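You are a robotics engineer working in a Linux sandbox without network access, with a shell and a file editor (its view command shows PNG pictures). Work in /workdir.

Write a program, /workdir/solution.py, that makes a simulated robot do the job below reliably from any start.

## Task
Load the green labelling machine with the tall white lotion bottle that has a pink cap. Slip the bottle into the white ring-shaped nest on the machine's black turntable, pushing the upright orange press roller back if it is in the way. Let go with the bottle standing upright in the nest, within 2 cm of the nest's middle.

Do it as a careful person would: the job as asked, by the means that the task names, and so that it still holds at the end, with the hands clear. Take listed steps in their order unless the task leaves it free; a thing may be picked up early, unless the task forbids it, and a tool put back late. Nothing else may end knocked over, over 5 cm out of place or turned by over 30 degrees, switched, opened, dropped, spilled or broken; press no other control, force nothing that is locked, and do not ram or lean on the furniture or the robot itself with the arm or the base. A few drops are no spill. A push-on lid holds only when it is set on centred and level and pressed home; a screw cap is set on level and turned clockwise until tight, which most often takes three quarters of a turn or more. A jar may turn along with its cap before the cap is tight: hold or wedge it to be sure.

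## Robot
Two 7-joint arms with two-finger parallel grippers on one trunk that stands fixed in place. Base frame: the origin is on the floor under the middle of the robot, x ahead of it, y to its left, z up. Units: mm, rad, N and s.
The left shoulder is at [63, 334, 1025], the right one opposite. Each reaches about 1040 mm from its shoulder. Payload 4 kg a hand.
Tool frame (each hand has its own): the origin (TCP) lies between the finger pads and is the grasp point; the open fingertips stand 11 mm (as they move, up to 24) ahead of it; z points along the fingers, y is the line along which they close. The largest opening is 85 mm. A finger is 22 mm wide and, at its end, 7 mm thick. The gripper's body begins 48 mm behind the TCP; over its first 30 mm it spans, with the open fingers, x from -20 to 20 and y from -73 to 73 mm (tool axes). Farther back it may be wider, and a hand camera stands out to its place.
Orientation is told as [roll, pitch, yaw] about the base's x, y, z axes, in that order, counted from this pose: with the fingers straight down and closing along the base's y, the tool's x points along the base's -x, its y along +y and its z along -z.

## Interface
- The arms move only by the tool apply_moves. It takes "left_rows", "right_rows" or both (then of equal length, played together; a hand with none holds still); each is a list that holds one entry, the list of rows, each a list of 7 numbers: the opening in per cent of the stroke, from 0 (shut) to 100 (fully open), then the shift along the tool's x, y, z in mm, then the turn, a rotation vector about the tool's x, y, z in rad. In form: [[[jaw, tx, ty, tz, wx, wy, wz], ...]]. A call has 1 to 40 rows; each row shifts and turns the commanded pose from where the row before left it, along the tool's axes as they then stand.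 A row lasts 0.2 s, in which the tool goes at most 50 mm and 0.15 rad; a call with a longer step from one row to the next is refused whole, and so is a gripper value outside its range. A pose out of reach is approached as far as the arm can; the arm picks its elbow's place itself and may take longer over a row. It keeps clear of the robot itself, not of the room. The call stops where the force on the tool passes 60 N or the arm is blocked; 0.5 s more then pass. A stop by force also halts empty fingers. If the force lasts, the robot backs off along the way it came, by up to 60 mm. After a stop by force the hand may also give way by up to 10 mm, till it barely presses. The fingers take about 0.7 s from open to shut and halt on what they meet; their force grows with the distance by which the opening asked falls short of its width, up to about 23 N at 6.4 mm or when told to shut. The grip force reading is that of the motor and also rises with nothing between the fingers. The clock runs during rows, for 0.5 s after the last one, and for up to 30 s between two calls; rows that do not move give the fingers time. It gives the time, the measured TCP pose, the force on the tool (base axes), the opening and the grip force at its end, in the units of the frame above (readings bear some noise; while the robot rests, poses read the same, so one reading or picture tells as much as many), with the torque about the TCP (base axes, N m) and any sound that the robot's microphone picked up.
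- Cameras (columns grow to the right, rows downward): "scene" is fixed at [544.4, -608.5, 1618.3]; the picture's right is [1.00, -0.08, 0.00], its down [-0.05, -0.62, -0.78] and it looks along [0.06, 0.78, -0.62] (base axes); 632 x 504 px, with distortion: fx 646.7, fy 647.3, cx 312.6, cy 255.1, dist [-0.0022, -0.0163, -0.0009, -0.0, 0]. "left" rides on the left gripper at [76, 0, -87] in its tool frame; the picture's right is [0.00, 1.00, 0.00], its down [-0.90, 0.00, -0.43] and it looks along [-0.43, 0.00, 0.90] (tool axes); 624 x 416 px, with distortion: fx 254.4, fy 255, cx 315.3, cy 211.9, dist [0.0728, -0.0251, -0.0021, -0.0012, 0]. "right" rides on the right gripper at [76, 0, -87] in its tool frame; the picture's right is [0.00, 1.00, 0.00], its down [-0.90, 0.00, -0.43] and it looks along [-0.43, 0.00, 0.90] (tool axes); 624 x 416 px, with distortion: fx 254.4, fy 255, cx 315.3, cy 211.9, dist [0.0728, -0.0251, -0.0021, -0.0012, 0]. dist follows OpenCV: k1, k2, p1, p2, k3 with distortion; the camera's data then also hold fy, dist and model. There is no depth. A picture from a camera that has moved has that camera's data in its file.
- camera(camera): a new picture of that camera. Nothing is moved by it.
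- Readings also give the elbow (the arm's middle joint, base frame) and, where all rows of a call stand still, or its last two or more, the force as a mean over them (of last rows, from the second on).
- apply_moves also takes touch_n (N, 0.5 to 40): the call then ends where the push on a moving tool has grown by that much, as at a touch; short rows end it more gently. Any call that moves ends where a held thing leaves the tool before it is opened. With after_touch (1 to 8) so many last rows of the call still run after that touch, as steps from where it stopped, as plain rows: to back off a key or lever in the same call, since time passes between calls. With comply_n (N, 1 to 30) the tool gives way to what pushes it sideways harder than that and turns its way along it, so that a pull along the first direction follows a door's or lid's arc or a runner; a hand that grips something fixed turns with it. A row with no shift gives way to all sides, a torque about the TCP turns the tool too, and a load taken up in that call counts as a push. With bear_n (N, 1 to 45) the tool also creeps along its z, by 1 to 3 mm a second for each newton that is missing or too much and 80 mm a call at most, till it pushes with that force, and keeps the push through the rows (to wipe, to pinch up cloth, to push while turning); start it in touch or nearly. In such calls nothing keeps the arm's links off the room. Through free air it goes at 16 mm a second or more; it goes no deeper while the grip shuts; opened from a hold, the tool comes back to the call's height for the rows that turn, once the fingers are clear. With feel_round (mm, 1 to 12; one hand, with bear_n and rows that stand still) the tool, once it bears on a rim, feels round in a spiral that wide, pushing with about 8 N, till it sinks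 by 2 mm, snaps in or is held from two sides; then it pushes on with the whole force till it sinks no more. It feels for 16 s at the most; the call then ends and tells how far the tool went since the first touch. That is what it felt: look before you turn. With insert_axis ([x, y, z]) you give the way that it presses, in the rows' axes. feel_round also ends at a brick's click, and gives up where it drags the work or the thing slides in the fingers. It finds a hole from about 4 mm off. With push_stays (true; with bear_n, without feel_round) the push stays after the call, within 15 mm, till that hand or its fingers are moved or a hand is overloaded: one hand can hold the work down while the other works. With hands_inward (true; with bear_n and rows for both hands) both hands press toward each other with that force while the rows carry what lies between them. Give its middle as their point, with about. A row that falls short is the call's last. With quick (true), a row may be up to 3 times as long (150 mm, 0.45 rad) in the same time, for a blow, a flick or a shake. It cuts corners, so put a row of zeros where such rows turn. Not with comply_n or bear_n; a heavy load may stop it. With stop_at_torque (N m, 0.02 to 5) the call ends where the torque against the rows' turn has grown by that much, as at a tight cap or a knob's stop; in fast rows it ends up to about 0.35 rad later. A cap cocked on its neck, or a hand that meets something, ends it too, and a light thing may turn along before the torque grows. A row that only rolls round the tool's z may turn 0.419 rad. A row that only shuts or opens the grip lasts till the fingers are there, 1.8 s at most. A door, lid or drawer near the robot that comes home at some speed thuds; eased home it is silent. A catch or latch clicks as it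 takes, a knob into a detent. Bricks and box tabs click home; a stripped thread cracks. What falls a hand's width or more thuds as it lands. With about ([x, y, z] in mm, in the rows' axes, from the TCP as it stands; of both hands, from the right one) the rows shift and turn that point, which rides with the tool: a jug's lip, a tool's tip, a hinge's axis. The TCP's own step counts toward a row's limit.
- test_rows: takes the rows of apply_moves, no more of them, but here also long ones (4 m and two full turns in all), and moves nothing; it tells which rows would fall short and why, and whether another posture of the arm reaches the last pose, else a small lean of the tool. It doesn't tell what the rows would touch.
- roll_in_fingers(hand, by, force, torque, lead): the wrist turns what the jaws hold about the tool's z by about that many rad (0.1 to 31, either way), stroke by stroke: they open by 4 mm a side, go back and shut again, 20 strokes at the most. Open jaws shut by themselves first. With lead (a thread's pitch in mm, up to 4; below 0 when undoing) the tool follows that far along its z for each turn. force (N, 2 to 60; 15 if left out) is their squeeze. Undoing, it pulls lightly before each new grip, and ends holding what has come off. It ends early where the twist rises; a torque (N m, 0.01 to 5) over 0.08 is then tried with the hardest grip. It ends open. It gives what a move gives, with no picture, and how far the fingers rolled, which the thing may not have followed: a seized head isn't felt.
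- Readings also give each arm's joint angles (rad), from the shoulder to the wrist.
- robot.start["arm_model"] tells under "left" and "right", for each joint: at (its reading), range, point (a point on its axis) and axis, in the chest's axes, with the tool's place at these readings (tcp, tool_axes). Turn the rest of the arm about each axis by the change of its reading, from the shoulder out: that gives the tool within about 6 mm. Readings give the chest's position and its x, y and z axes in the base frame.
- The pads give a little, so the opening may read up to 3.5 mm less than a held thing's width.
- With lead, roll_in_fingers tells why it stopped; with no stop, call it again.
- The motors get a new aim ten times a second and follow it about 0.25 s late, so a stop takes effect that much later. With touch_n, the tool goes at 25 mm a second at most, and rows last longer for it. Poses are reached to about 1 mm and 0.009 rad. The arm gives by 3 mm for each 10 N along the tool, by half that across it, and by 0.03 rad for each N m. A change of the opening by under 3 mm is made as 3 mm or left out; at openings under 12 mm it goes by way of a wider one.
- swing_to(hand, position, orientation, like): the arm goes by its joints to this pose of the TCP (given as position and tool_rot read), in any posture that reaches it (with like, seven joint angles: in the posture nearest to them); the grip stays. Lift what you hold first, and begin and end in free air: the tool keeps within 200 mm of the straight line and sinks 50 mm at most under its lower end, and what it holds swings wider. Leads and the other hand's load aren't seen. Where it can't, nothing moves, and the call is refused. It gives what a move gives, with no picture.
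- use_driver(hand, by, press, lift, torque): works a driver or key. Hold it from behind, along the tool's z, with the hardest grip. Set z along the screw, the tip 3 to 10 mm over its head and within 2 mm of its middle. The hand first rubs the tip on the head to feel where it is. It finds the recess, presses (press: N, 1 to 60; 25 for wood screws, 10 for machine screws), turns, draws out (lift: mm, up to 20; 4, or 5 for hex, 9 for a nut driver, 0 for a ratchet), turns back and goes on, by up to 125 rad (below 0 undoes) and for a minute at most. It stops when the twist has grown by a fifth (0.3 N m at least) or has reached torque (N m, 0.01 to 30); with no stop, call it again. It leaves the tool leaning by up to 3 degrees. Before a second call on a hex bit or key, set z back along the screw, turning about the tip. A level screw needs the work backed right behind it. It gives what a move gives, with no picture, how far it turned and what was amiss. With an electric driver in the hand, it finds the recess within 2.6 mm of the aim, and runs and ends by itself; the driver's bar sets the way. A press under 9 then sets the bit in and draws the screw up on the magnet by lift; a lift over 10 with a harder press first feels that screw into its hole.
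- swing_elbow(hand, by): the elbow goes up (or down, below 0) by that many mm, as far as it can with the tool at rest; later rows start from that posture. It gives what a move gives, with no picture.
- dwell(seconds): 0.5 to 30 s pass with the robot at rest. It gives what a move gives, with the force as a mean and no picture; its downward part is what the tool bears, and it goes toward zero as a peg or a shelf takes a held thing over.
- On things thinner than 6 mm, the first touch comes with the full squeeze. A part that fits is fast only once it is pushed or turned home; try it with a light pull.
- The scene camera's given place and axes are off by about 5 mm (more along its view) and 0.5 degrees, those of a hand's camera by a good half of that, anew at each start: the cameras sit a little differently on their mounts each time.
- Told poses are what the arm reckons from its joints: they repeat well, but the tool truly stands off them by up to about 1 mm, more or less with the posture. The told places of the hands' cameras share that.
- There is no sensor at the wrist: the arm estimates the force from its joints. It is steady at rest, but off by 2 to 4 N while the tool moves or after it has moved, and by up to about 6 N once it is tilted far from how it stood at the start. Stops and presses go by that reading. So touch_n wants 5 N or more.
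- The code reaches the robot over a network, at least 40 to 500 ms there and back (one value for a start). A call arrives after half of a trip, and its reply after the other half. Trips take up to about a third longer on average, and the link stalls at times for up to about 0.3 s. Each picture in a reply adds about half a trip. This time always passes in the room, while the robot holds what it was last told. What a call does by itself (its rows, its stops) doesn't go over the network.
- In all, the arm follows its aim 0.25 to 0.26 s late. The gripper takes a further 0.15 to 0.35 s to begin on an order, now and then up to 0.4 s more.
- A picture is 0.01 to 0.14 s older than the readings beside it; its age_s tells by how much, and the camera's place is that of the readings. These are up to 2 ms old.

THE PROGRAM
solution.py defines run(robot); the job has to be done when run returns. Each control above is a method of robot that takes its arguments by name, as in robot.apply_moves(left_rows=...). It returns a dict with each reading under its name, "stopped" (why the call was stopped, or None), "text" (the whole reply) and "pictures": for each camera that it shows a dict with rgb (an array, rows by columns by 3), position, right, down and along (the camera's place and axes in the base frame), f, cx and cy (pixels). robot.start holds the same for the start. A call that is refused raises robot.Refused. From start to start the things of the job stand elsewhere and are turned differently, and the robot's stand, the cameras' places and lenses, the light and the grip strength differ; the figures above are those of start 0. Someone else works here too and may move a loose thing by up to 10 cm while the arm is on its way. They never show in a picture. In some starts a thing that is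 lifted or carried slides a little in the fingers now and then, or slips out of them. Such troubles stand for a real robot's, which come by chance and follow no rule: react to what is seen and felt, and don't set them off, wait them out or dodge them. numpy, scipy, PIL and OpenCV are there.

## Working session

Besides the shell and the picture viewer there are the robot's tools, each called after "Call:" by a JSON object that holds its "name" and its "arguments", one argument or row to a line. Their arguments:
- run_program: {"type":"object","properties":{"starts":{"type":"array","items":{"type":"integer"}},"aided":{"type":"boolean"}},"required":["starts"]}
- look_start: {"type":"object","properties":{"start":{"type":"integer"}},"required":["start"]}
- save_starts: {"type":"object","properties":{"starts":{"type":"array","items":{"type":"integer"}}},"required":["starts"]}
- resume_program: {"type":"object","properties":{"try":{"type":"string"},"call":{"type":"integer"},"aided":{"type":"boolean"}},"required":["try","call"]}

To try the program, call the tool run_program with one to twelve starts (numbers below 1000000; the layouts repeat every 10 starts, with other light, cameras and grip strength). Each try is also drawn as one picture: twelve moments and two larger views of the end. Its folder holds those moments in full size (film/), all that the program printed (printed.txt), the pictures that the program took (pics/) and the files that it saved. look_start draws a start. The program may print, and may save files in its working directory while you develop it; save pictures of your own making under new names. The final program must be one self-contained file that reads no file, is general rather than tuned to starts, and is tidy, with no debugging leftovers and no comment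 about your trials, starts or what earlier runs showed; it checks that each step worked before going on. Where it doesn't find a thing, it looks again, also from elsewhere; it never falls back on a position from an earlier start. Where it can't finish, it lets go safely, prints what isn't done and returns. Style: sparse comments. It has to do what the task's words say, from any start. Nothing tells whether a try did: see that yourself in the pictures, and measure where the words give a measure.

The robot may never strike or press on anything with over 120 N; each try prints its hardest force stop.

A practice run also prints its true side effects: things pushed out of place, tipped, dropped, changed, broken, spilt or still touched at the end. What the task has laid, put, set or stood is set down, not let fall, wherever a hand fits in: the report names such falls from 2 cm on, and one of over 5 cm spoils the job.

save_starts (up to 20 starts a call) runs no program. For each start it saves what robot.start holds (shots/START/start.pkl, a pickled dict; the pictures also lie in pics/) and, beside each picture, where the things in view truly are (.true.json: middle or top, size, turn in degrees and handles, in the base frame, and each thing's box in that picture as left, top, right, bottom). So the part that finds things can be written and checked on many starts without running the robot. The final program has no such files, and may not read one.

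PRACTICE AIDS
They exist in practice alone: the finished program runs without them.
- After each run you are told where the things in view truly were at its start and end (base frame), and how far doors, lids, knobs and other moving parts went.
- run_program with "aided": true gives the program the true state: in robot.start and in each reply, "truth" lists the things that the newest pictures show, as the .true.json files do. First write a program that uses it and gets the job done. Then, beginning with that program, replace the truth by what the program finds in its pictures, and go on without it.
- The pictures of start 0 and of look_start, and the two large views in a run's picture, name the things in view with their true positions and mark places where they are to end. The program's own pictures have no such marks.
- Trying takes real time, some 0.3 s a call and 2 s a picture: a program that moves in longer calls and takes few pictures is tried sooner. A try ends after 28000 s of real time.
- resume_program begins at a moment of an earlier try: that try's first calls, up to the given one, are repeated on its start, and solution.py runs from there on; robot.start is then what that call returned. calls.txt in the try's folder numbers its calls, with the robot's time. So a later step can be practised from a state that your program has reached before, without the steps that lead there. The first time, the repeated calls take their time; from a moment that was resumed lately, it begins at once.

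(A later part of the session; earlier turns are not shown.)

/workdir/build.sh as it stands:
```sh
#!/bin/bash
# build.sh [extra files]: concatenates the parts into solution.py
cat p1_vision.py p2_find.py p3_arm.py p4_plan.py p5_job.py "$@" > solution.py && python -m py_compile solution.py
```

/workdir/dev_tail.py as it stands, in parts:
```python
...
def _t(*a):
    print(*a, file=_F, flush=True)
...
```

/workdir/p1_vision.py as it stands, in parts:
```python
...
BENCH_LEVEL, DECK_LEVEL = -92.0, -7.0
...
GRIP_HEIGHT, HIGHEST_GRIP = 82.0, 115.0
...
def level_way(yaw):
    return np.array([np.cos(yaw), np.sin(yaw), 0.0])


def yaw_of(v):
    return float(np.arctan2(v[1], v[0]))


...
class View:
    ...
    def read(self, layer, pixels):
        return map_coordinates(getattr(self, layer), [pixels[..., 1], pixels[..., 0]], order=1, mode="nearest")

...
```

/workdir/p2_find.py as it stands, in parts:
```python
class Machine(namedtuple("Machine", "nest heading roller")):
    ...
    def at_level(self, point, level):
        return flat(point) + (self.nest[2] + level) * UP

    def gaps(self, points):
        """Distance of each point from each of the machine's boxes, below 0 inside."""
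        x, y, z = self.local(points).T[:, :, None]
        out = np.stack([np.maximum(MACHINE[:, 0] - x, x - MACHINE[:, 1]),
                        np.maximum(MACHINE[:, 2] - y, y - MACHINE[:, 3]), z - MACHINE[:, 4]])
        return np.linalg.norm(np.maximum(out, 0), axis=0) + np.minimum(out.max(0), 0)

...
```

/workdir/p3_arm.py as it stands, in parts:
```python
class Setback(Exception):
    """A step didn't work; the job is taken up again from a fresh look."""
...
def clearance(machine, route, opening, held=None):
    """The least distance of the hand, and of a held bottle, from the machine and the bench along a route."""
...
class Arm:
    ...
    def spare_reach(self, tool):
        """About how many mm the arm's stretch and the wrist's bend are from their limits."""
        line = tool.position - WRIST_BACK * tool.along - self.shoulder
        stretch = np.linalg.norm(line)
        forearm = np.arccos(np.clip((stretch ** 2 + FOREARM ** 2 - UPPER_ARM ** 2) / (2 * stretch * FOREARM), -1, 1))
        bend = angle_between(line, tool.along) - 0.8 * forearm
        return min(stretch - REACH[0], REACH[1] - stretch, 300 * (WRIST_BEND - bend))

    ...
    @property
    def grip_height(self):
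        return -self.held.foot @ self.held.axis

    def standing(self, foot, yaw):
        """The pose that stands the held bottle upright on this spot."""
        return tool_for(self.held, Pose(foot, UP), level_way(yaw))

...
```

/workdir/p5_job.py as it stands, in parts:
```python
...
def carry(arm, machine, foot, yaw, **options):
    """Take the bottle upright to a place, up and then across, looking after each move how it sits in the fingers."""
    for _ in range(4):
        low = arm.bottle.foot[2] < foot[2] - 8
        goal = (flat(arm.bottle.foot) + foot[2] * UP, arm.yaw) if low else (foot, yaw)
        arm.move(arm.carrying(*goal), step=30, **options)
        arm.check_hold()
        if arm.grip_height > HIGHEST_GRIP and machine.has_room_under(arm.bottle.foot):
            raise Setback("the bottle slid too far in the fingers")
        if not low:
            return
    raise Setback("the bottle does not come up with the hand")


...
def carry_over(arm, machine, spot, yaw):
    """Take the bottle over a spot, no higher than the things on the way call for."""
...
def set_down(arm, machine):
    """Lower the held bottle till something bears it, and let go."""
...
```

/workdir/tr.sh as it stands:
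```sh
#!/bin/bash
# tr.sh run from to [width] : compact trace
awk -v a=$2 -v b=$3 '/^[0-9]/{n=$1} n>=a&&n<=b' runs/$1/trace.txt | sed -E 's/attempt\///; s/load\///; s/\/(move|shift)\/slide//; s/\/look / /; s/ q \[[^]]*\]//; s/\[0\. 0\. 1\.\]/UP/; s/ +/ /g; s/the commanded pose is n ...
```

Call:
{"name": "run_program", "arguments": {
  "starts": [50,21,22,9],
  "aided": true
}}

```text
start 50: the program ran to its end; ended at 81 s after 57 calls; force stops 0; side effects: none; picture: runs/014_start50/film.png
truly, at the start (base frame, mm): lotion bottle middle [944.0, 210.0, 960.0], turned 65.0 degrees; bottle labeller turntable nest top [809.0, -125.0, 982.0], turned -90.0 degrees
truly, at the end (base frame, mm): lotion bottle middle [809.0, -123.0, 1052.0], turned 80.0 degrees; bottle labeller turntable nest top [809.0, -125.0, 982.0], turned -90.0 degrees; bottle labeller press roller middle [856.0, -125.0, 1049.0], slid to -0.0 (shut 0.0, open 26.0); bottle labeller turntable middle [809.0, -125.0, 982.0], turned to 0.0 degrees (shut 0.0, open 360.0); bottle labeller crank middle [809.0, -294.0, 981.0], turned to 0.0 degrees (shut 0.0, open 360.0); bottle labeller middle [859.0, -80.0, 997.0], turned -90.0 degrees; fitted label roll middle [899.0, 30.0, 1000.0], turned -90.0 degrees; blister sealer temp dial middle [782.0, -500.0, 956.0], turned to 0.0 degrees (shut 0.0, open 70.0); blister sealer power switch middle [790.0, -565.0, 952.0], turned to -0.0 degrees (shut 0.0, open 24.0)
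truly, parts that move: checkweigher power switch turns from 0 (shut) to 24 (open) degrees: -0 at the start, -0 to -0 on the way, -0 at the end; bottle labeller crank turns from 0 (shut) to 360 (open) degrees: -0 at the start, -0 to -0 on the way, 0 at the end; bottle labeller press roller slides from 0 (shut) to 26 (open) mm: -0 at the start, -0 to -0 on the way, -0 at the end; bottle labeller turntable turns from 0 (shut) to 360 (open) degrees: -0 at the start, -0 to -0 on the way, 0 at the end; blister sealer temp dial turns from 0 (shut) to 70 (open) degrees: 0 at the start, 0 to 0 on the way, 0 at the end; blister sealer power switch turns from 0 (shut) to 24 (open) degrees: -0 at the start, -0 to -0 on the way, -0 at the end; narrow labelling cabinet drawer slides from 0 (shut) to 360 (open) mm: 0 at the start, 0 to 0 on the way, 0 at the end; checkweigher tare key slides from 0 (shut) to 3 (open) mm: -0 at the start, -0 to -0 on the way, -0 at the end
Done: the bottle stands in the nest.

start 21: the program ran to its end; ended at 79 s after 50 calls; force stops 0; side effects: none; picture: runs/014_start21/film.png
truly, at the start (base frame, mm): lotion bottle middle [703.0, 135.0, 960.0], turned -66.0 degrees; bottle labeller turntable nest top [759.0, -225.0, 982.0], turned -90.0 degrees
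truly, at the end (base frame, mm): lotion bottle middle [758.0, -225.0, 1052.0], turned -60.0 degrees; bottle labeller turntable nest top [759.0, -225.0, 982.0], turned -90.0 degrees; bottle labeller press roller middle [806.0, -225.0, 1049.0], slid to -0.0 (shut 0.0, open 26.0); bottle labeller turntable middle [759.0, -225.0, 982.0], turned to 0.0 degrees (shut 0.0, open 360.0); bottle labeller middle [809.0, -180.0, 997.0], turned -90.0 degrees; bottle labeller crank middle [759.0, -394.0, 981.0], turned to 0.0 degrees (shut 0.0, open 360.0); fitted label roll middle [849.0, -70.0, 1000.0], turned -90.0 degrees; blister sealer temp dial middle [732.0, -600.0, 956.0], turned to 0.0 degrees (shut 0.0, open 70.0); blister sealer power switch middle [740.0, -665.0, 952.0], turned to -0.0 degrees (shut 0.0, open 24.0)
truly, parts that move: checkweigher power switch turns from 0 (shut) to 24 (open) degrees: -0 at the start, -0 to -0 on the way, -0 at the end; checkweigher tare key slides from 0 (shut) to 3 (open) mm: -0 at the start, -0 to -0 on the way, -0 at the end; bottle labeller press roller slides from 0 (shut) to 26 (open) mm: -0 at the start, -0 to -0 on the way, -0 at the end; bottle labeller turntable turns from 0 (shut) to 360 (open) degrees: -0 at the start, -0 to -0 on the way, 0 at the end; bottle labeller crank turns from 0 (shut) to 360 (open) degrees: -0 at the start, -0 to -0 on the way, 0 at the end; blister sealer temp dial turns from 0 (shut) to 70 (open) degrees: 0 at the start, 0 to 0 on the way, 0 at the end; blister sealer power switch turns from 0 (shut) to 24 (open) degrees: -0 at the start, -0 to -0 on the way, -0 at the end; narrow labelling cabinet drawer slides from 0 (shut) to 360 (open) mm: 0 at the start, 0 to 0 on the way, 0 at the end
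Done: the bottle stands in the nest.

start 22: the program ran to its end; ended at 92 s after 53 calls; force stops 0; side effects: none; picture: runs/014_start22/film.png
truly, at the start (base frame, mm): lotion bottle middle [844.0, 218.0, 960.0], turned -164.0 degrees; bottle labeller turntable nest top [809.0, -125.0, 982.0], turned -90.0 degrees
truly, at the end (base frame, mm): lotion bottle middle [809.0, -124.0, 1052.0], turned -147.0 degrees; bottle labeller turntable nest top [809.0, -125.0, 982.0], turned -90.0 degrees; bottle labeller press roller middle [856.0, -125.0, 1049.0], slid to -0.0 (shut 0.0, open 26.0); bottle labeller turntable middle [809.0, -125.0, 982.0], turned to 0.0 degrees (shut 0.0, open 360.0); bottle labeller crank middle [809.0, -294.0, 981.0], turned to 0.0 degrees (shut 0.0, open 360.0); bottle labeller middle [859.0, -80.0, 997.0], turned -90.0 degrees; fitted label roll middle [899.0, 30.0, 1000.0], turned -90.0 degrees; blister sealer temp dial middle [782.0, -500.0, 956.0], turned to 0.0 degrees (shut 0.0, open 70.0); blister sealer power switch middle [790.0, -565.0, 952.0], turned to -0.0 degrees (shut 0.0, open 24.0)
truly, parts that move: checkweigher power switch turns from 0 (shut) to 24 (open) degrees: -0 at the start, -0 to -0 on the way, -0 at the end; bottle labeller crank turns from 0 (shut) to 360 (open) degrees: -0 at the start, -0 to -0 on the way, 0 at the end; bottle labeller press roller slides from 0 (shut) to 26 (open) mm: -0 at the start, -0 to -0 on the way, -0 at the end; bottle labeller turntable turns from 0 (shut) to 360 (open) degrees: -0 at the start, -0 to -0 on the way, 0 at the end; blister sealer temp dial turns from 0 (shut) to 70 (open) degrees: 0 at the start, 0 to 0 on the way, 0 at the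 end; blister sealer power switch turns from 0 (shut) to 24 (open) degrees: -0 at the start, -0 to -0 on the way, -0 at the end; narrow labelling cabinet drawer slides from 0 (shut) to 360 (open) mm: 0 at the start, 0 to 0 on the way, 0 at the end; checkweigher tare key slides from 0 (shut) to 3 (open) mm: -0 at the start, -0 to -0 on the way, -0 at the end
Done: the bottle stands in the nest.

start 9: the program ran to its end; ended at 90 s after 50 calls; force stops 0; side effects: none; picture: runs/014_start9/film.png
truly, at the start (base frame, mm): lotion bottle middle [595.0, -57.0, 960.0], turned -171.0 degrees; bottle labeller turntable nest top [809.0, -225.0, 982.0], turned -90.0 degrees
truly, at the end (base frame, mm): lotion bottle middle [808.0, -225.0, 1052.0], turned -170.0 degrees; bottle labeller turntable nest top [809.0, -225.0, 982.0], turned -90.0 degrees; bottle labeller press roller middle [856.0, -225.0, 1049.0], slid to -0.0 (shut 0.0, open 26.0); bottle labeller turntable middle [809.0, -225.0, 982.0], turned to 0.0 degrees (shut 0.0, open 360.0); bottle labeller crank middle [809.0, -394.0, 981.0], turned to 0.0 degrees (shut 0.0, open 360.0); bottle labeller middle [859.0, -180.0, 997.0], turned -90.0 degrees; fitted label roll middle [899.0, -70.0, 1000.0], turned -90.0 degrees; cream pot middle [659.0, 580.0, 921.0], turned -90.0 degrees; checkweigher tare key middle [797.0, 325.0, 932.0], slid to -0.0 (shut 0.0, open 3.0); checkweigher power switch middle [797.0, 280.0, 932.0], turned to -0.0 degrees (shut 0.0, open 24.0); cream pot middle [759.0, 580.0, 921.0], turned -90.0 degrees; blister sealer temp dial middle [782.0, -600.0, 956.0], turned to 0.0 degrees (shut 0.0, open 70.0)
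truly, parts that move: checkweigher power switch turns from 0 (shut) to 24 (open) degrees: -0 at the start, -0 to -0 on the way, -0 at the end; checkweigher tare key slides from 0 (shut) to 3 (open) mm: -0 at the start, -0 to -0 on the way, -0 at the end; bottle labeller press roller slides from 0 (shut) to 26 (open) mm: -0 at the start, -0 to -0 on the way, -0 at the end; bottle labeller turntable turns from 0 (shut) to 360 (open) degrees: -0 at the start, -0 to -0 on the way, 0 at the end; bottle labeller crank turns from 0 (shut) to 360 (open) degrees: -0 at the start, -0 to -0 on the way, 0 at the end; blister sealer temp dial turns from 0 (shut) to 70 (open) degrees: 0 at the start, 0 to 0 on the way, 0 at the end; narrow labelling cabinet drawer slides from 0 (shut) to 360 (open) mm: 0 at the start, 0 to 0 on the way, 0 at the end; narrow labelling cabinet key turns from 0 (shut) to 90 (open) degrees: -0 at the start, -0 to -0 on the way, -0 at the end
Done: the bottle stands in the nest.
```

```bash
cd /workdir && python ev2.py '014*'; grep -c REFUSED runs/014*/trace.txt; ./tr.sh 014_start50 1 60 130 | grep -v " cam "
```

```text
== 014_start21
23:l g20.0  83@0s (let go 25s)
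== 014_start22
26:l g22.6  83@0s 106@14s (let go 31s)
== 014_start50
26:l g16.7  83@0s 106@5s (let go 28s)
== 014_start9
23:r g17.8  83@0s (let go 29s)
runs/014_start21/trace.txt:0
runs/014_start22/trace.txt:0
runs/014_start50/trace.txt:0
runs/014_start9/trace.txt:0
 = find_bottle [942 208 895] UP 
6 18.8 r slide [ 560 -400 1260] F [ 1. 0. -0.] w 85.1 g 0.0 
7 22.4 l clear_nest/measure_machine/look_at_nest [ 738 -125 1169] F [ 0. -1. -1.] w 85.1 g 0.1 
9 23.9 l clear_nest/measure_machine/look_at_nest [ 787 -125 1102 ] F [0. 0. 0.] w 85.1 g 0.1 
11 25.5 l take/rise [ 746 -125 1121] F [ 0. -1. 0.] w 85.1 g 0.1 
12 26.5 l take/rise/slide [ 745 -125 1156] F [ 0. -0. -1.] w 85.1 g 0.1 
14 30.2 l take/look_down_on [ 864 219 1157] F [ 0. -2. 0.] w 85.1 g 0.0 
 = find_bottle [947 208 893] UP 
17 31.6 l take/look_down_on [ 868 219 1157] F [ 1. 1. -0.] w 85.1 g 0.0 
 = find_bottle [947 208 892] UP 
19 36.1 l take [ 867 220 1073] F [ 0. -1. -1.] w 85.1 g 0.0 
 = find_bottle [947 208 891] UP 
21 40.1 l take [ 867 219 1002] F [ 0. -1. 0.] w 85.1 g 0.0 
 = find_bottle [946 208 891] UP 
23 41.1 l take [ 867 220 1003] F [ 0. -1. -0.] w 85.1 g 0.0 
24 45.4 l take [940 210 972] F [-0. -1. 1.] w 85.1 g 0.0 
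 = find_in_hand [946 208 890] [-0.01 0. 1. ] grip 81.9 tilt [-0.46 0.19]
26 47.8 l take/set_jaws [940 210 972] F [-0. -0. 0.] w 44.4 g 16.7 
 = find_in_hand [947 208 890] [-0.01 0. 1. ] grip 82.7 tilt [-0.34 0.14]
28 49.0 l carry_over/carry [941 209 994] F [ 0. -2. -2.] w 44.4 g 16.7 
 = find_in_hand [948 207 911] [-0.01 0. 1. ] grip 83.2 tilt [-0.32 0.17]
30 50.9 l carry_over/carry [852 209 994] F [ 1. -1. -1.] w 44.4 g 16.5 
 = find_in_hand [859 208 911] UP grip 82.7 tilt [0.2 0.12]
32 52.5 l carry_over/carry [780 210 995] F [ 2. -1. -0.] w 43.9 g 16.8 
 = find_in_hand [801 207 889] [-0.01 -0.01 1. ] grip 105 tilt [-0.32 -0.58]
34 53.8 l carry_over/carry [ 781 210 1017] F [ 0. -1. -1.] w 43.9 g 16.5 
 = find_in_hand [801 207 910] [-0. 0. 1.] grip 107 tilt [-0.19 0.01]
36 55.4 l carry_over/carry [ 782 148 1018] F [ 1. 0. -0.] w 43.9 g 16.5 
 = find_in_hand [803 145 911] UP grip 107 tilt [0.2 0.12]
38 57.3 l carry_over/carry [ 782 148 1104] F [ 0. 0. -2.] w 43.9 g 16.3 
 = find_in_hand [802 145 997] UP grip 106 tilt [0.14 0.16]
40 59.3 l carry_over/carry [ 783 40.3 1102] F [ 1. -0. -3.] w 43.9 g 16.2 
 = find_in_hand [804 38.65 994] [-0. -0. 1.] grip 108 tilt [-0.2 -0.13]
42 61.3 l carry_over/carry [ 786 -53.8 1105] F [ 1. 0. -2.] w 43.9 g 16.3 
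 = find_in_hand [806 -54.53 998] [-0. 0. 1.] grip 107 tilt [-0.12 0.08]
44 63.2 l carry [ 786 -53.7 1131] F [ 1. -1. -2.] w 43.9 g 16.0 
 = find_in_hand [ 806 -54.1 1024] [0.01 0. 1. ] grip 107 tilt [0.32 0.14]
46 67.7 l carry [ 791 -125 1131] F [ 1. -1. -2.] w 43.9 g 16.4 
 = find_in_hand [ 812 -126 1024 ] [-0. 0. 1.] grip 107 tilt [-0.02 0.1 ]
48 70.0 l seat/line_up/slide [ 791 -125 1115] F [ 0. 1. -0.] w 43.9 g 16.1 
 = find_in_hand [ 812 -125 1007] [ 0. -0.01 1. ] grip 107 tilt [ 0.06 -0.35]
 = ring_shows True 
50 73.2 l seat [ 791 -124 1088] F [0. 1. 3.] w 43.9 g 17.0 
 = find_in_hand [ 813 -124 981] [-0.01 -0. 1. ] grip 107 tilt [-0.45 -0.07]
52 75.7 l let_go/set_jaws [ 791 -124 1088] F [ 1. 0. -1.] w 66.0 g 0.0 
53 77.3 l let_go [ 746 -126 1105] F [ 1. -2. -1.] w 66.0 g 0.0 
54 78.3 l is_loaded/look_at_nest [ 712 -126 1111] F [ 1. -1. -0.] w 66.0 g 0.0 
 = find_bottle [ 810 -123 982] UP 
56 80.0 l is_loaded/rise [ 671 -126 1131] F [ 1. -1. -1.] w 66.0 g 0.1 
57 80.8 l is_loaded/rise/slide [ 671 -125 1155] F [ 1. -1. -0.] w 66.0 g 0.1 
```

View /workdir/runs/014_start9/film.png

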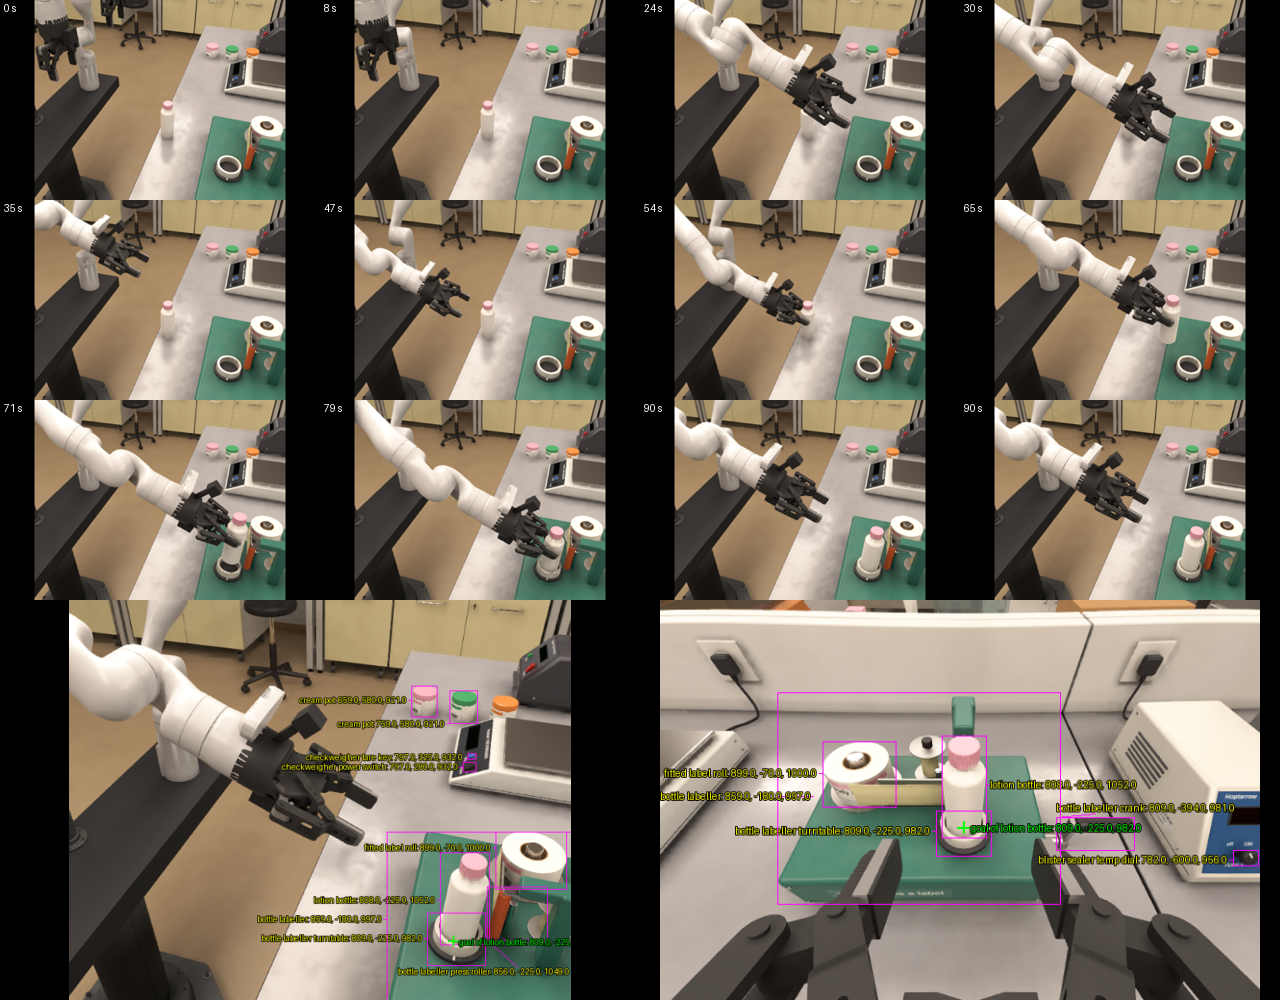

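```bash
cd /workdir && python - <<'EOF'
def sub(f,a,b):
    s=open(f).read(); assert s.count(a)==1,(f,a,s.count(a)); open(f,'w').write(s.replace(a,b))
sub('p3_arm.py',"""    def grip_height(self):
        return -self.held.foot @ self.held.axis
""","""    def holds_well(self):
        \"\"\"Whether the fingers are well below the bottle's top and reach well past its axis.\"\"\"
        height = -self.held.foot @ self.held.axis
        return height < HIGHEST_GRIP and (self.held.foot + height * self.held.axis)[2] < 14
""")
sub('p5_job.py',"if arm.grip_height > HIGHEST_GRIP and","if not arm.holds_well and")
EOF
cat > dev_loop.py <<'EOF'
ATTEMPTS = 16
_seat = seat
_count = [0]
_LOOPS = 5
def seat(arm, machine, yaw):
    # practice only: seat the bottle, take it out again and stand it somewhere else
    _count[0] += 1
    _seat(arm, machine, yaw)
    if _count[0] > _LOOPS:
        return
    rng = np.random.default_rng(int(abs(arm.tool.position.sum()) * 1000))
    for _ in range(500):
        base = [(135, 335), (35, 343), (-85, 331), (-170, 126), (-193, 305), (-214, 168), (-56, 360)][rng.integers(7)]
        p = np.array(base) + rng.uniform(0, 100) * level_way(rng.uniform(0, 7))[:2]
        spot = machine.nest + [p[0], p[1], 0]
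        if not (-214 <= p[0] and p[1] < 400 and machine.gaps(machine.at_level(spot, BENCH_LEVEL)).min() > 35):
            continue
        y = min(np.arange(-1.2, 1.21, 0.1), key=lambda y: abs(y - yaw_of(spot - arm.shoulder)) + 9 * (clearance(machine, [arm.standing(machine.at_level(spot, BENCH_LEVEL), y)], 70) < 6))
        if arm.spare_reach(arm.standing(machine.at_level(spot, 45), y)) > 5:
            break
    _t("NEWSPOT", p, y)
    corner = spot - max(p[0] + 25, 0) * level_way(0)
    try:
        carry_over(arm, machine, corner, y)
        carry_over(arm, machine, spot, y)
    finally:
        set_down(arm, machine)
    raise Setback("again")
def put_back(arm, *a, _f=put_back):
    if arm.held is not None:
        _f(arm, *a)
EOF
./build.sh dev_tail.py dev_loop.py
```

```text
(no output)
```

Call:
{"name": "run_program", "arguments": {
  "starts": [50,21,22,42],
  "aided": true
}}

```text
start 50: the program ran to its end; ended at 707 s after 470 calls; force stops 0; side effects: none; picture: runs/015_start50/film.png
truly, at the start (base frame, mm): lotion bottle middle [944.0, 210.0, 960.0], turned 65.0 degrees; bottle labeller turntable nest top [809.0, -125.0, 982.0], turned -90.0 degrees
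truly, at the end (base frame, mm): lotion bottle middle [808.0, -126.0, 1052.0], turned 151.0 degrees; bottle labeller turntable nest top [809.0, -125.0, 982.0], turned -90.0 degrees; bottle labeller press roller middle [856.0, -125.0, 1049.0], slid to -0.0 (shut 0.0, open 26.0); bottle labeller turntable middle [809.0, -125.0, 982.0], turned to 0.0 degrees (shut 0.0, open 360.0); bottle labeller crank middle [809.0, -294.0, 981.0], turned to 0.0 degrees (shut 0.0, open 360.0); bottle labeller middle [859.0, -80.0, 997.0], turned -90.0 degrees; fitted label roll middle [899.0, 30.0, 1000.0], turned -90.0 degrees; checkweigher power switch middle [797.0, 380.0, 932.0], turned to -0.0 degrees (shut 0.0, open 24.0); checkweigher tare key middle [797.0, 425.0, 932.0], slid to -0.0 (shut 0.0, open 3.0); blister sealer temp dial middle [782.0, -500.0, 956.0], turned to 0.0 degrees (shut 0.0, open 70.0)
truly, parts that move: checkweigher power switch turns from 0 (shut) to 24 (open) degrees: -0 at the start, -0 to -0 on the way, -0 at the end; bottle labeller crank turns from 0 (shut) to 360 (open) degrees: -0 at the start, -0 to -0 on the way, 0 at the end; bottle labeller press roller slides from 0 (shut) to 26 (open) mm: -0 at the start, -0 to -0 on the way, -0 at the end; bottle labeller turntable turns from 0 (shut) to 360 (open) degrees: -0 at the start, -0 to -0 on the way, 0 at the end; blister sealer temp dial turns from 0 (shut) to 70 (open) degrees: 0 at the start, 0 to 0 on the way, 0 at the end; blister sealer power switch turns from 0 (shut) to 24 (open) degrees: -0 at the start, -0 to -0 on the way, -0 at the end; narrow labelling cabinet drawer slides from 0 (shut) to 360 (open) mm: 0 at the start, 0 to 0 on the way, 0 at the end; checkweigher tare key slides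 from 0 (shut) to 3 (open) mm: -0 at the start, -0 to -0 on the way, -0 at the end
Setback: the bottle slid too far in the fingers.
Setback: the bottle slid too far in the fingers.
Setback: again.
Setback: the bottle slid too far in the fingers.
Setback: again.
Setback: again.
Setback: the left hand fell short.
Setback: the left hand fell short.
Setback: the bottle slid too far in the fingers.
Done: the bottle stands in the nest.

start 21: the program ran to its end; ended at 586 s after 371 calls; force stops 0; side effects: none; picture: runs/015_start21/film.png
truly, at the start (base frame, mm): lotion bottle middle [703.0, 135.0, 960.0], turned -66.0 degrees; bottle labeller turntable nest top [759.0, -225.0, 982.0], turned -90.0 degrees
truly, at the end (base frame, mm): lotion bottle middle [759.0, -225.0, 1052.0], turned -128.0 degrees; bottle labeller turntable nest top [759.0, -225.0, 982.0], turned -90.0 degrees; bottle labeller press roller middle [806.0, -225.0, 1049.0], slid to -0.0 (shut 0.0, open 26.0); bottle labeller turntable middle [759.0, -225.0, 982.0], turned to -0.0 degrees (shut 0.0, open 360.0); bottle labeller crank middle [759.0, -394.0, 981.0], turned to -0.0 degrees (shut 0.0, open 360.0); bottle labeller middle [809.0, -180.0, 997.0], turned -90.0 degrees; fitted label roll middle [849.0, -70.0, 1000.0], turned -90.0 degrees; checkweigher tare key middle [747.0, 325.0, 932.0], slid to -0.0 (shut 0.0, open 3.0); cream pot middle [609.0, 580.0, 921.0], turned -90.0 degrees; checkweigher power switch middle [747.0, 280.0, 932.0], turned to -0.0 degrees (shut 0.0, open 24.0); cream pot middle [709.0, 580.0, 921.0], turned -90.0 degrees; blister sealer temp dial middle [732.0, -600.0, 956.0], turned to 0.0 degrees (shut 0.0, open 70.0)
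truly, parts that move: checkweigher power switch turns from 0 (shut) to 24 (open) degrees: -0 at the start, -0 to -0 on the way, -0 at the end; checkweigher tare key slides from 0 (shut) to 3 (open) mm: -0 at the start, -0 to -0 on the way, -0 at the end; bottle labeller press roller slides from 0 (shut) to 26 (open) mm: -0 at the start, -0 to -0 on the way, -0 at the end; bottle labeller turntable turns from 0 (shut) to 360 (open) degrees: -0 at the start, -0 to -0 on the way, -0 at the end; bottle labeller crank turns from 0 (shut) to 360 (open) degrees: -0 at the start, -0 to -0 on the way, -0 at the end; blister sealer temp dial turns from 0 (shut) to 70 (open) degrees: 0 at the start, 0 to 0 on the way, 0 at the end; blister sealer power switch turns from 0 (shut) to 24 (open) degrees: -0 at the start, -0 to -0 on the way, -0 at the end; narrow labelling cabinet drawer slides from 0 (shut) to 360 (open) mm: 0 at the start, 0 to 0 on the way, 0 at the end
Setback: again.
Setback: again.
Setback: the bottle slid too far in the fingers.
Setback: the bottle slid too far in the fingers.
Setback: again.
Setback: the right hand fell short.
Setback: the bottle slid too far in the fingers.
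Done: the bottle stands in the nest.

start 22: the program ran to its end; ended at 748 s after 450 calls; force stops 0; side effects: none; picture: runs/015_start22/film.png
truly, at the start (base frame, mm): lotion bottle middle [844.0, 218.0, 960.0], turned -164.0 degrees; bottle labeller turntable nest top [809.0, -125.0, 982.0], turned -90.0 degrees
truly, at the end (base frame, mm): lotion bottle middle [809.0, -125.0, 1052.0], turned -99.0 degrees; bottle labeller turntable nest top [809.0, -125.0, 982.0], turned -90.0 degrees; bottle labeller press roller middle [856.0, -125.0, 1049.0], slid to -0.0 (shut 0.0, open 26.0); bottle labeller turntable middle [809.0, -125.0, 982.0], turned to -0.0 degrees (shut 0.0, open 360.0); bottle labeller crank middle [809.0, -294.0, 981.0], turned to -0.0 degrees (shut 0.0, open 360.0); bottle labeller middle [859.0, -80.0, 997.0], turned -90.0 degrees; fitted label roll middle [899.0, 30.0, 1000.0], turned -90.0 degrees; blister sealer temp dial middle [782.0, -500.0, 956.0], turned to 0.0 degrees (shut 0.0, open 70.0); blister sealer power switch middle [790.0, -565.0, 952.0], turned to -0.0 degrees (shut 0.0, open 24.0)
truly, parts that move: checkweigher power switch turns from 0 (shut) to 24 (open) degrees: -0 at the start, -0 to -0 on the way, -0 at the end; bottle labeller crank turns from 0 (shut) to 360 (open) degrees: -0 at the start, -0 to -0 on the way, -0 at the end; bottle labeller press roller slides from 0 (shut) to 26 (open) mm: -0 at the start, -0 to -0 on the way, -0 at the end; bottle labeller turntable turns from 0 (shut) to 360 (open) degrees: -0 at the start, -0 to -0 on the way, -0 at the end; blister sealer temp dial turns from 0 (shut) to 70 (open) degrees: 0 at the start, 0 to 0 on the way, 0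 at the end; blister sealer power switch turns from 0 (shut) to 24 (open) degrees: -0 at the start, -0 to -0 on the way, -0 at the end; narrow labelling cabinet drawer slides from 0 (shut) to 360 (open) mm: 0 at the start, 0 to 0 on the way, 0 at the end; checkweigher tare key slides from 0 (shut) to 3 (open) mm: -0 at the start, -0 to -0 on the way, -0 at the end
Setback: again.
Setback: stopped in row 6 (right hand): the held thing left the tool; the commanded pose is now the measured one.
Setback: stopped in row 6 (right hand): the held thing left the tool; the commanded pose is now the measured one.
Setback: stopped in row 3 (right hand): the held thing left the tool; the commanded pose is now the measured one.
Setback: stopped in row 21 (right hand): the held thing left the tool; the commanded pose is now the measured one.
Setback: stopped in row 5 (right hand): the held thing left the tool; the commanded pose is now the measured one.
Setback: again.
Setback: again.
Setback: the ring is not under the bottle.
Setback: stopped in row 6 (left hand): the held thing left the tool; the commanded pose is now the measured one.
Done: the bottle stands in the nest.

start 42: the program ran to its end; ended at 472 s after 335 calls; force stops 0; side effects: none; picture: runs/015_start42/film.png
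truly, at the start (base frame, mm): lotion bottle middle [844.0, 218.0, 960.0], turned -164.0 degrees; bottle labeller turntable nest top [809.0, -125.0, 982.0], turned -90.0 degrees
truly, at the end (base frame, mm): lotion bottle middle [808.0, -124.0, 1052.0], turned -148.0 degrees; bottle labeller turntable nest top [809.0, -125.0, 982.0], turned -90.0 degrees; bottle labeller press roller middle [856.0, -125.0, 1049.0], slid to -0.0 (shut 0.0, open 26.0); bottle labeller turntable middle [809.0, -125.0, 982.0], turned to -0.0 degrees (shut 0.0, open 360.0); bottle labeller crank middle [809.0, -294.0, 981.0], turned to -0.0 degrees (shut 0.0, open 360.0); bottle labeller middle [859.0, -80.0, 997.0], turned -90.0 degrees; fitted label roll middle [899.0, 30.0, 1000.0], turned -90.0 degrees; blister sealer temp dial middle [782.0, -500.0, 956.0], turned to 0.0 degrees (shut 0.0, open 70.0); blister sealer power switch middle [790.0, -565.0, 952.0], turned to -0.0 degrees (shut 0.0, open 24.0)
truly, parts that move: checkweigher power switch turns from 0 (shut) to 24 (open) degrees: -0 at the start, -0 to -0 on the way, -0 at the end; bottle labeller crank turns from 0 (shut) to 360 (open) degrees: -0 at the start, -0 to -0 on the way, -0 at the end; bottle labeller press roller slides from 0 (shut) to 26 (open) mm: -0 at the start, -0 to -0 on the way, -0 at the end; bottle labeller turntable turns from 0 (shut) to 360 (open) degrees: -0 at the start, -0 to -0 on the way, -0 at the end; blister sealer temp dial turns from 0 (shut) to 70 (open) degrees: 0 at the start, 0 to 0 on the way, 0 at the end; blister sealer power switch turns from 0 (shut) to 24 (open) degrees: -0 at the start, -0 to -0 on the way, -0 at the end; narrow labelling cabinet drawer slides from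 0 (shut) to 360 (open) mm: 0 at the start, 0 to 0 on the way, 0 at the end; checkweigher tare key slides from 0 (shut) to 3 (open) mm: -0 at the start, -0 to -0 on the way, -0 at the end
Setback: again.
Setback: again.
Setback: again.
Setback: the left hand fell short.
Setback: stopped in row 7 (left hand): the held thing left the tool; the commanded pose is now the measured one.
Done: the bottle stands in the nest.
```

```bash
cd /workdir && python ev2.py '015*'; for r in 50 21 22 42; do grep -c REFUSED runs/015_start$r/trace.txt; grep NEWSPOT runs/015_start$r/trace.txt | tr '\n' ';'; echo; done
```

```text
== 015_start21
23:l g20.2  83@0s 104@4s (let go 55s)
83:l g19.5  84@0s 90@21s 95@30s (let go 48s)
146:r g20.4  84@0s 105@2s 127@7s (let go 12s)
177:l g20.1  83@0s 157@2s (let go 8s)
204:l g19.6  85@0s 91@27s (let go 40s)
253:r g20.0  83@0s 106@2s (let go 34s)
303:r g21.3  84@0s 107@2s tilt6 114@9s 120@22s (let go 40s)
350:r g20.0  84@0s (let go 19s)
== 015_start22
26:l g22.8  83@0s (let go 49s)
87:r g18.6  83@0s 106@4s SLIP@7s carry [686, -13, 1105] w38.4 (let go 9s) -> [698.0, -11.0, 960.0] 0
115:r g22.4  83@0s SLIP@2s carry [689, -13, 1085] w34.0 (let go 4s) -> [705.0, -14.0, 960.0] 0
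139:r g22.7  98@0s 150@3s 156@5s SLIP@13s carry [776, -108, 1184] w34.7 (let go 15s) thud -> [608.0, 64.0, 913.0] 90
170:r g23.7 UP  SLIP@8s stand_up [651, 59, 1046] w38.1 (let go 10s) -> [658.0, 64.0, 960.0] 0
195:r g23.9  85@0s SLIP@6s carry [687, 13, 1082] w38.4 (let go 8s) -> [697.0, 15.0, 960.0] 0
223:l g22.3  83@0s (let go 42s)
272:l g22.3  82@0s 104@4s (let go 44s)
325:r g22.2  83@0s 104@4s tilt3 tilt4 tilt3 106@28s (let go 42s)
377:l g22.1  84@0s 103@2s tilt3 106@29s SLIP@34s carry [628, 184, 1132] w38.4 thud (let go 36s) -> [638.0, 178.0, 960.0] 0
425:l g22.6  83@0s (let go 26s)
== 015_start42
26:l g18.6  83@0s 106@2s (let go 45s)
85:l g17.3  83@0s (let go 40s)
140:l g18.5  84@0s (let go 50s)
199:l g16.6  82@0s SLIP@42s seat [847, 208, 1058] w37.5 thud (let go 44s) -> [852.0, 209.0, 960.0] 0
258:l g17.1  83@0s 107@2s 113@11s SLIP@32s carry [739, 234, 1134] w38.4 thud (let go 33s) -> [746.0, 233.0, 960.0] 0
308:l g18.3  84@0s (let go 26s)
== 015_start50
23:l g16.1  82@0s 107@4s 127@7s (let go 11s)
54:l g17.6  83@0s 107@3s tilt7 128@7s (let go 10s)
87:l g16.6  83@0s 90@10s 93@31s (let go 54s)
148:l g16.3  83@0s 135@15s (let go 20s)
191:r g15.3  83@0s 108@9s 114@17s (let go 36s)
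240:l g18.2  84@0s 87@15s 94@22s SLIP@41s seat [832, 253, 1098] w38.4 thud (let go 43s) -> [833.0, 252.0, 960.0] 0
298:l g18.0  84@0s (let go 55s)
356:l g15.6  84@0s 86@6s 90@18s 92@30s (let go 53s)
412:l g17.6  84@0s 109@10s 129@14s (let go 19s)
449:r g16.0  83@0s (let go 16s)
0
NEWSPOT [ 97.   342.59] -0.09999999999999898;NEWSPOT [-139.44  315.09] 0.7000000000000017;NEWSPOT [ 24.02 377.12] -0.09999999999999898;NEWSPOT [ 32.83 340.59] -0.19999999999999907;NEWSPOT [168.7  396.16] -0.09999999999999898;
0
NEWSPOT [108.56 310.24] -0.29999999999999916;NEWSPOT [-147.89  321.28] -0.39999999999999925;NEWSPOT [-143.89  115.55] -0.6999999999999995;NEWSPOT [-112.04  335.41] 0.7000000000000017;NEWSPOT [ 64.15 352.79] 0.5000000000000016;
0
NEWSPOT [-212.4   208.08] -0.39999999999999925;NEWSPOT [-139.63  196.19] -0.39999999999999925;NEWSPOT [-140.45   32.08] -0.5999999999999994;NEWSPOT [-175.47  307.51] -0.29999999999999916;
0
NEWSPOT [-122.59  318.26] -0.19999999999999907;NEWSPOT [-121.51  286.7 ] -0.29999999999999916;NEWSPOT [-47.8  343.18] -0.19999999999999907;NEWSPOT [136.45 335.11] -0.09999999999999898;NEWSPOT [-64.74 358.19] -0.09999999999999898;
```

```bash
cd /workdir && ./tr.sh 015_start22 136 156 140 | grep -v " cam "; echo; ./tr.sh 015_start22 338 360 140 | sed 's/F \[[^]]*\]//'
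```

```text
136 235 r take [ 621 -19.2 1020] F [ 1. -2. -0.] w 85.3 g 0.0 
137 240 r take [696 -16. 990] F [ 0. -1. -1.] w 85.3 g 0.1 
 = find_in_hand [701 -16.2 894] [-0. -0. 1.] grip 95.8 tilt [-0.06 -0.01]
139 242 r take/set_jaws [696 -16.3 991] F [ 1. -0. -1.] w 44.5 g 22.7 
 = find_in_hand [703 -18.48 893] [0.01 0. 1. ] grip 98.3 tilt [0.32 0.01]
141 245 r carry_over/carry [ 695 -16.4 1099] F [ 1. 0. -4.] w 43.5 g 22.6 
 = find_in_hand [710 -17.79 949] [-0.01 -0. 1. ] grip 150 tilt [-0.45 -0.2 ]
143 247 r carry_over/carry [ 697 -15.7 1151] F [ 1. -1. -2.] w 43.5 g 23.1 
 = find_in_hand [711 -17.47 995] [-0. 0. 1.] grip 155 tilt [-0.08 0. ]
145 249 r carry_over/carry [ 732 -62. 1156] F [ 1. -0. -3.] w 43.5 g 23.1 
 = find_in_hand [ 745 -63.3 1001] [-0. -0. 1.] grip 155 tilt [-0.02 -0.06]
147 251 r carry_over/carry [ 732 -61.6 1183] F [ 1. -1. -2.] w 43.5 g 22.8 
 = find_in_hand [ 745 -63.15 1027] [ 0. -0. 1.] grip 156 tilt [ 0.1 -0.06]
149 252 r carry_over/carry [ 742 -72.3 1185] F [ 1. 1. -3.] w 43.5 g 22.6 
 = find_in_hand [ 756 -74.62 1030] [ 0. -0. 1.] grip 155 tilt [ 0.04 -0.04]
151 255 r carry [ 776 -108 1183] F [ 0. -0. -1.] w 34.7 g 0.1 stopped in row 3 (right hand): the held thing left the tool; 
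152 257 r put_back/put_back/set_down/let_go/set_jaws [ 776 -108 1183] F [ 0. 0. -0.] w 66.0 g 0.1 heard: thud
153 259 r put_back/put_back/set_down/let_go [ 730 -109 1205 ] F [ 2. 0. -1.] w 66.0 g 0.0 
154 261 r set_jaws [ 730 -109 1205] F [ 2. 0. -1.] w 84.7 g 0.1 

338 cam right carry/check_hold [806, -126, 1091] 3
 = find_in_hand [ 806 -126 1027] [-0.01 -0. 1. ] grip 102 tilt [-0.38 -0.21]
339 578 r seat/seat/line_up/slide [ 821 -124 1115]  w 43.5 g 15.2 
340 cam right seat/seat/line_up/check_hold [806, -125, 1077] 3
 = find_in_hand [ 796 -126 1013] [ 0.08 -0. 1. ] grip 103 tilt [ 4.42 -0.15]
341 580 r seat/seat/line_up/slide [ 823 -124 1116]  w 43.5 g 15.7 
342 cam right seat/seat/line_up/check_hold [810, -125, 1077] 1
 = find_in_hand [ 808 -127 1013] [-0.02 0.01 1. ] grip 103 tilt [-0.94 0.3 ]
343 582 r seat/seat/line_up/slide [ 822 -124 1116]  w 43.5 g 15.2 
344 cam right seat/seat/line_up/check_hold [809, -125, 1077] 0
 = find_in_hand [ 806 -126 1012] [-0.01 0. 1. ] grip 103 tilt [-0.37 0.18]
 = ring_shows False 
345 cam right put_back/put_back/check_hold [809, -125, 1077] 0
 = find_in_hand [ 806 -127 1013] [-0.01 0. 1. ] grip 103 tilt [-0.42 0.2 ]
346 584 r put_back/put_back/carry_over/carry [ 823 -124 1131]  w 43.5 g 15.5 
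347 cam right put_back/put_back/carry_over/carry/check_hold [810, -126, 1092] 0
 = find_in_hand [ 806 -127 1027] UP grip 103 tilt [0.01 0.21]
348 586 r put_back/put_back/carry_over/carry [ 752 -107 1132]  w 43.5 g 15.6 
349 cam right put_back/put_back/carry_over/carry/check_hold [739, -109, 1090] 1
 = find_in_hand [ 742 -109 1025] [-0.05 -0.01 1. ] grip 105 tilt [-2.71 -0.71]
350 588 r put_back/put_back/carry_over/carry [ 681 -91. 1134]  w 43.5 g 15.3 
351 cam right put_back/put_back/carry_over/carry/check_hold [666, -94.0, 1092] 3
 = find_in_hand [ 666 -95.42 1028] [-0. -0. 1.] grip 106 tilt [-0.02 -0.22]
352 592 r put_back/put_back/set_down/slide [ 682 -91.1 1097]  w 43.5 g 15.2 
353 595 r put_back/put_back/set_down/slide [ 681 -91.4 1061]  w 43.5 g 15.0 
354 598 r put_back/put_back/set_down/slide [ 681 -90.8 1024]  w 43.5 g 15.1 
355 600 r put_back/put_back/set_down/slide [ 681 -90.9 1003]  w 43.5 g 15.7 stopped in row 9 (right hand): the force on the to
356 602 r put_back/put_back/set_down/let_go/set_jaws [ 681 -90.9 1004 ]  w 66.0 g 0.0 
357 604 r put_back/put_back/set_down/let_go [ 637 -98.6 1027]  w 66.0 g 0.1 
358 606 r rise [ 599 -105 1049 ]  w 66.0 g 0.0 
359 608 r rise/slide [ 599 -105 1157]  w 66.0 g 0.0 
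360 610 r set_jaws [ 599 -105 1157]  w 84.7 g 0.1 
```

```bash
cd /workdir && for r in 50 21 42; do echo "== $r"; grep -nE "NEWSPOT|set_down/slide" runs/015_start$r/trace.txt | sed -E 's/attempt\///; s/ F .*//; s/ +/ /g' | awk '{k=$4} $0~/NEWSPOT/||k!=p{print} {p=k}' | cut -c1-110; done
```

```text
== 50
48:32 55.6 l load/put_back/put_back/set_down/slide [ 853.8 210.4 1016.9]
164:NEWSPOT [ 97. 342.59] -0.09999999999999898
180:121 176.5 l load/seat/set_down/slide [ 904.4 217.5 1177.5]
242:165 251.1 l load/put_back/put_back/set_down/slide [ 801. -53. 1107.9]
304:NEWSPOT [-139.44 315.09] 0.7000000000000017
317:215 318.9 r load/seat/set_down/slide [ 665.2 186.5 1104.3]
385:NEWSPOT [ 24.02 377.12] -0.09999999999999898
404:274 396.5 l load/seat/set_down/slide [ 831.8 251.8 1179.5]
474:NEWSPOT [ 32.83 340.59] -0.19999999999999907
485:329 480.9 l load/seat/set_down/slide [ 783.1 175.7 1167.8]
555:NEWSPOT [168.7 396.16] -0.09999999999999898
566:385 577.1 l load/seat/set_down/slide [ 783.1 235. 1176.1]
625:427 650.1 l load/put_back/put_back/set_down/slide [ 801.1 -54.4 1101. ]
== 21
65:NEWSPOT [108.56 310.24] -0.29999999999999916
81:53 86.7 l load/seat/set_down/slide [ 871.5 84.1 1188.6]
159:NEWSPOT [-147.89 321.28] -0.39999999999999925
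172:115 179.4 l load/seat/set_down/slide [ 606. 99.2 1082.7]
228:155 246.3 r load/put_back/put_back/set_down/slide [ 643.7 14. 1019.2]
326:NEWSPOT [-143.89 115.55] -0.6999999999999995
336:228 364.2 l load/seat/set_down/slide [ 609.8 -105.3 1074.2]
404:NEWSPOT [-112.04 335.41] 0.7000000000000017
412:280 441.0 r load/seat/set_down/slide [ 697.2 -57.4 1094.7]
472:NEWSPOT [ 64.15 352.79] 0.5000000000000016
482:327 515.5 r load/seat/set_down/slide [ 751.8 -107.7 1207.2]
== 42
79:NEWSPOT [-122.59 318.26] -0.19999999999999907
92:60 84.2 l load/seat/set_down/slide [ 682.6 194.5 1090.1]
160:NEWSPOT [-121.51 286.7 ] -0.29999999999999916
173:115 157.3 l load/seat/set_down/slide [ 683.2 164.1 1067.8]
244:NEWSPOT [-47.8 343.18] -0.19999999999999907
257:172 232.6 l load/seat/set_down/slide [ 755.5 219.4 1165.2]
327:NEWSPOT [136.45 335.11] -0.09999999999999898
341:230 327.1 l load/seat/set_down/slide [ 847.4 209. 1163.3]
417:NEWSPOT [-64.74 358.19] -0.09999999999999898
```

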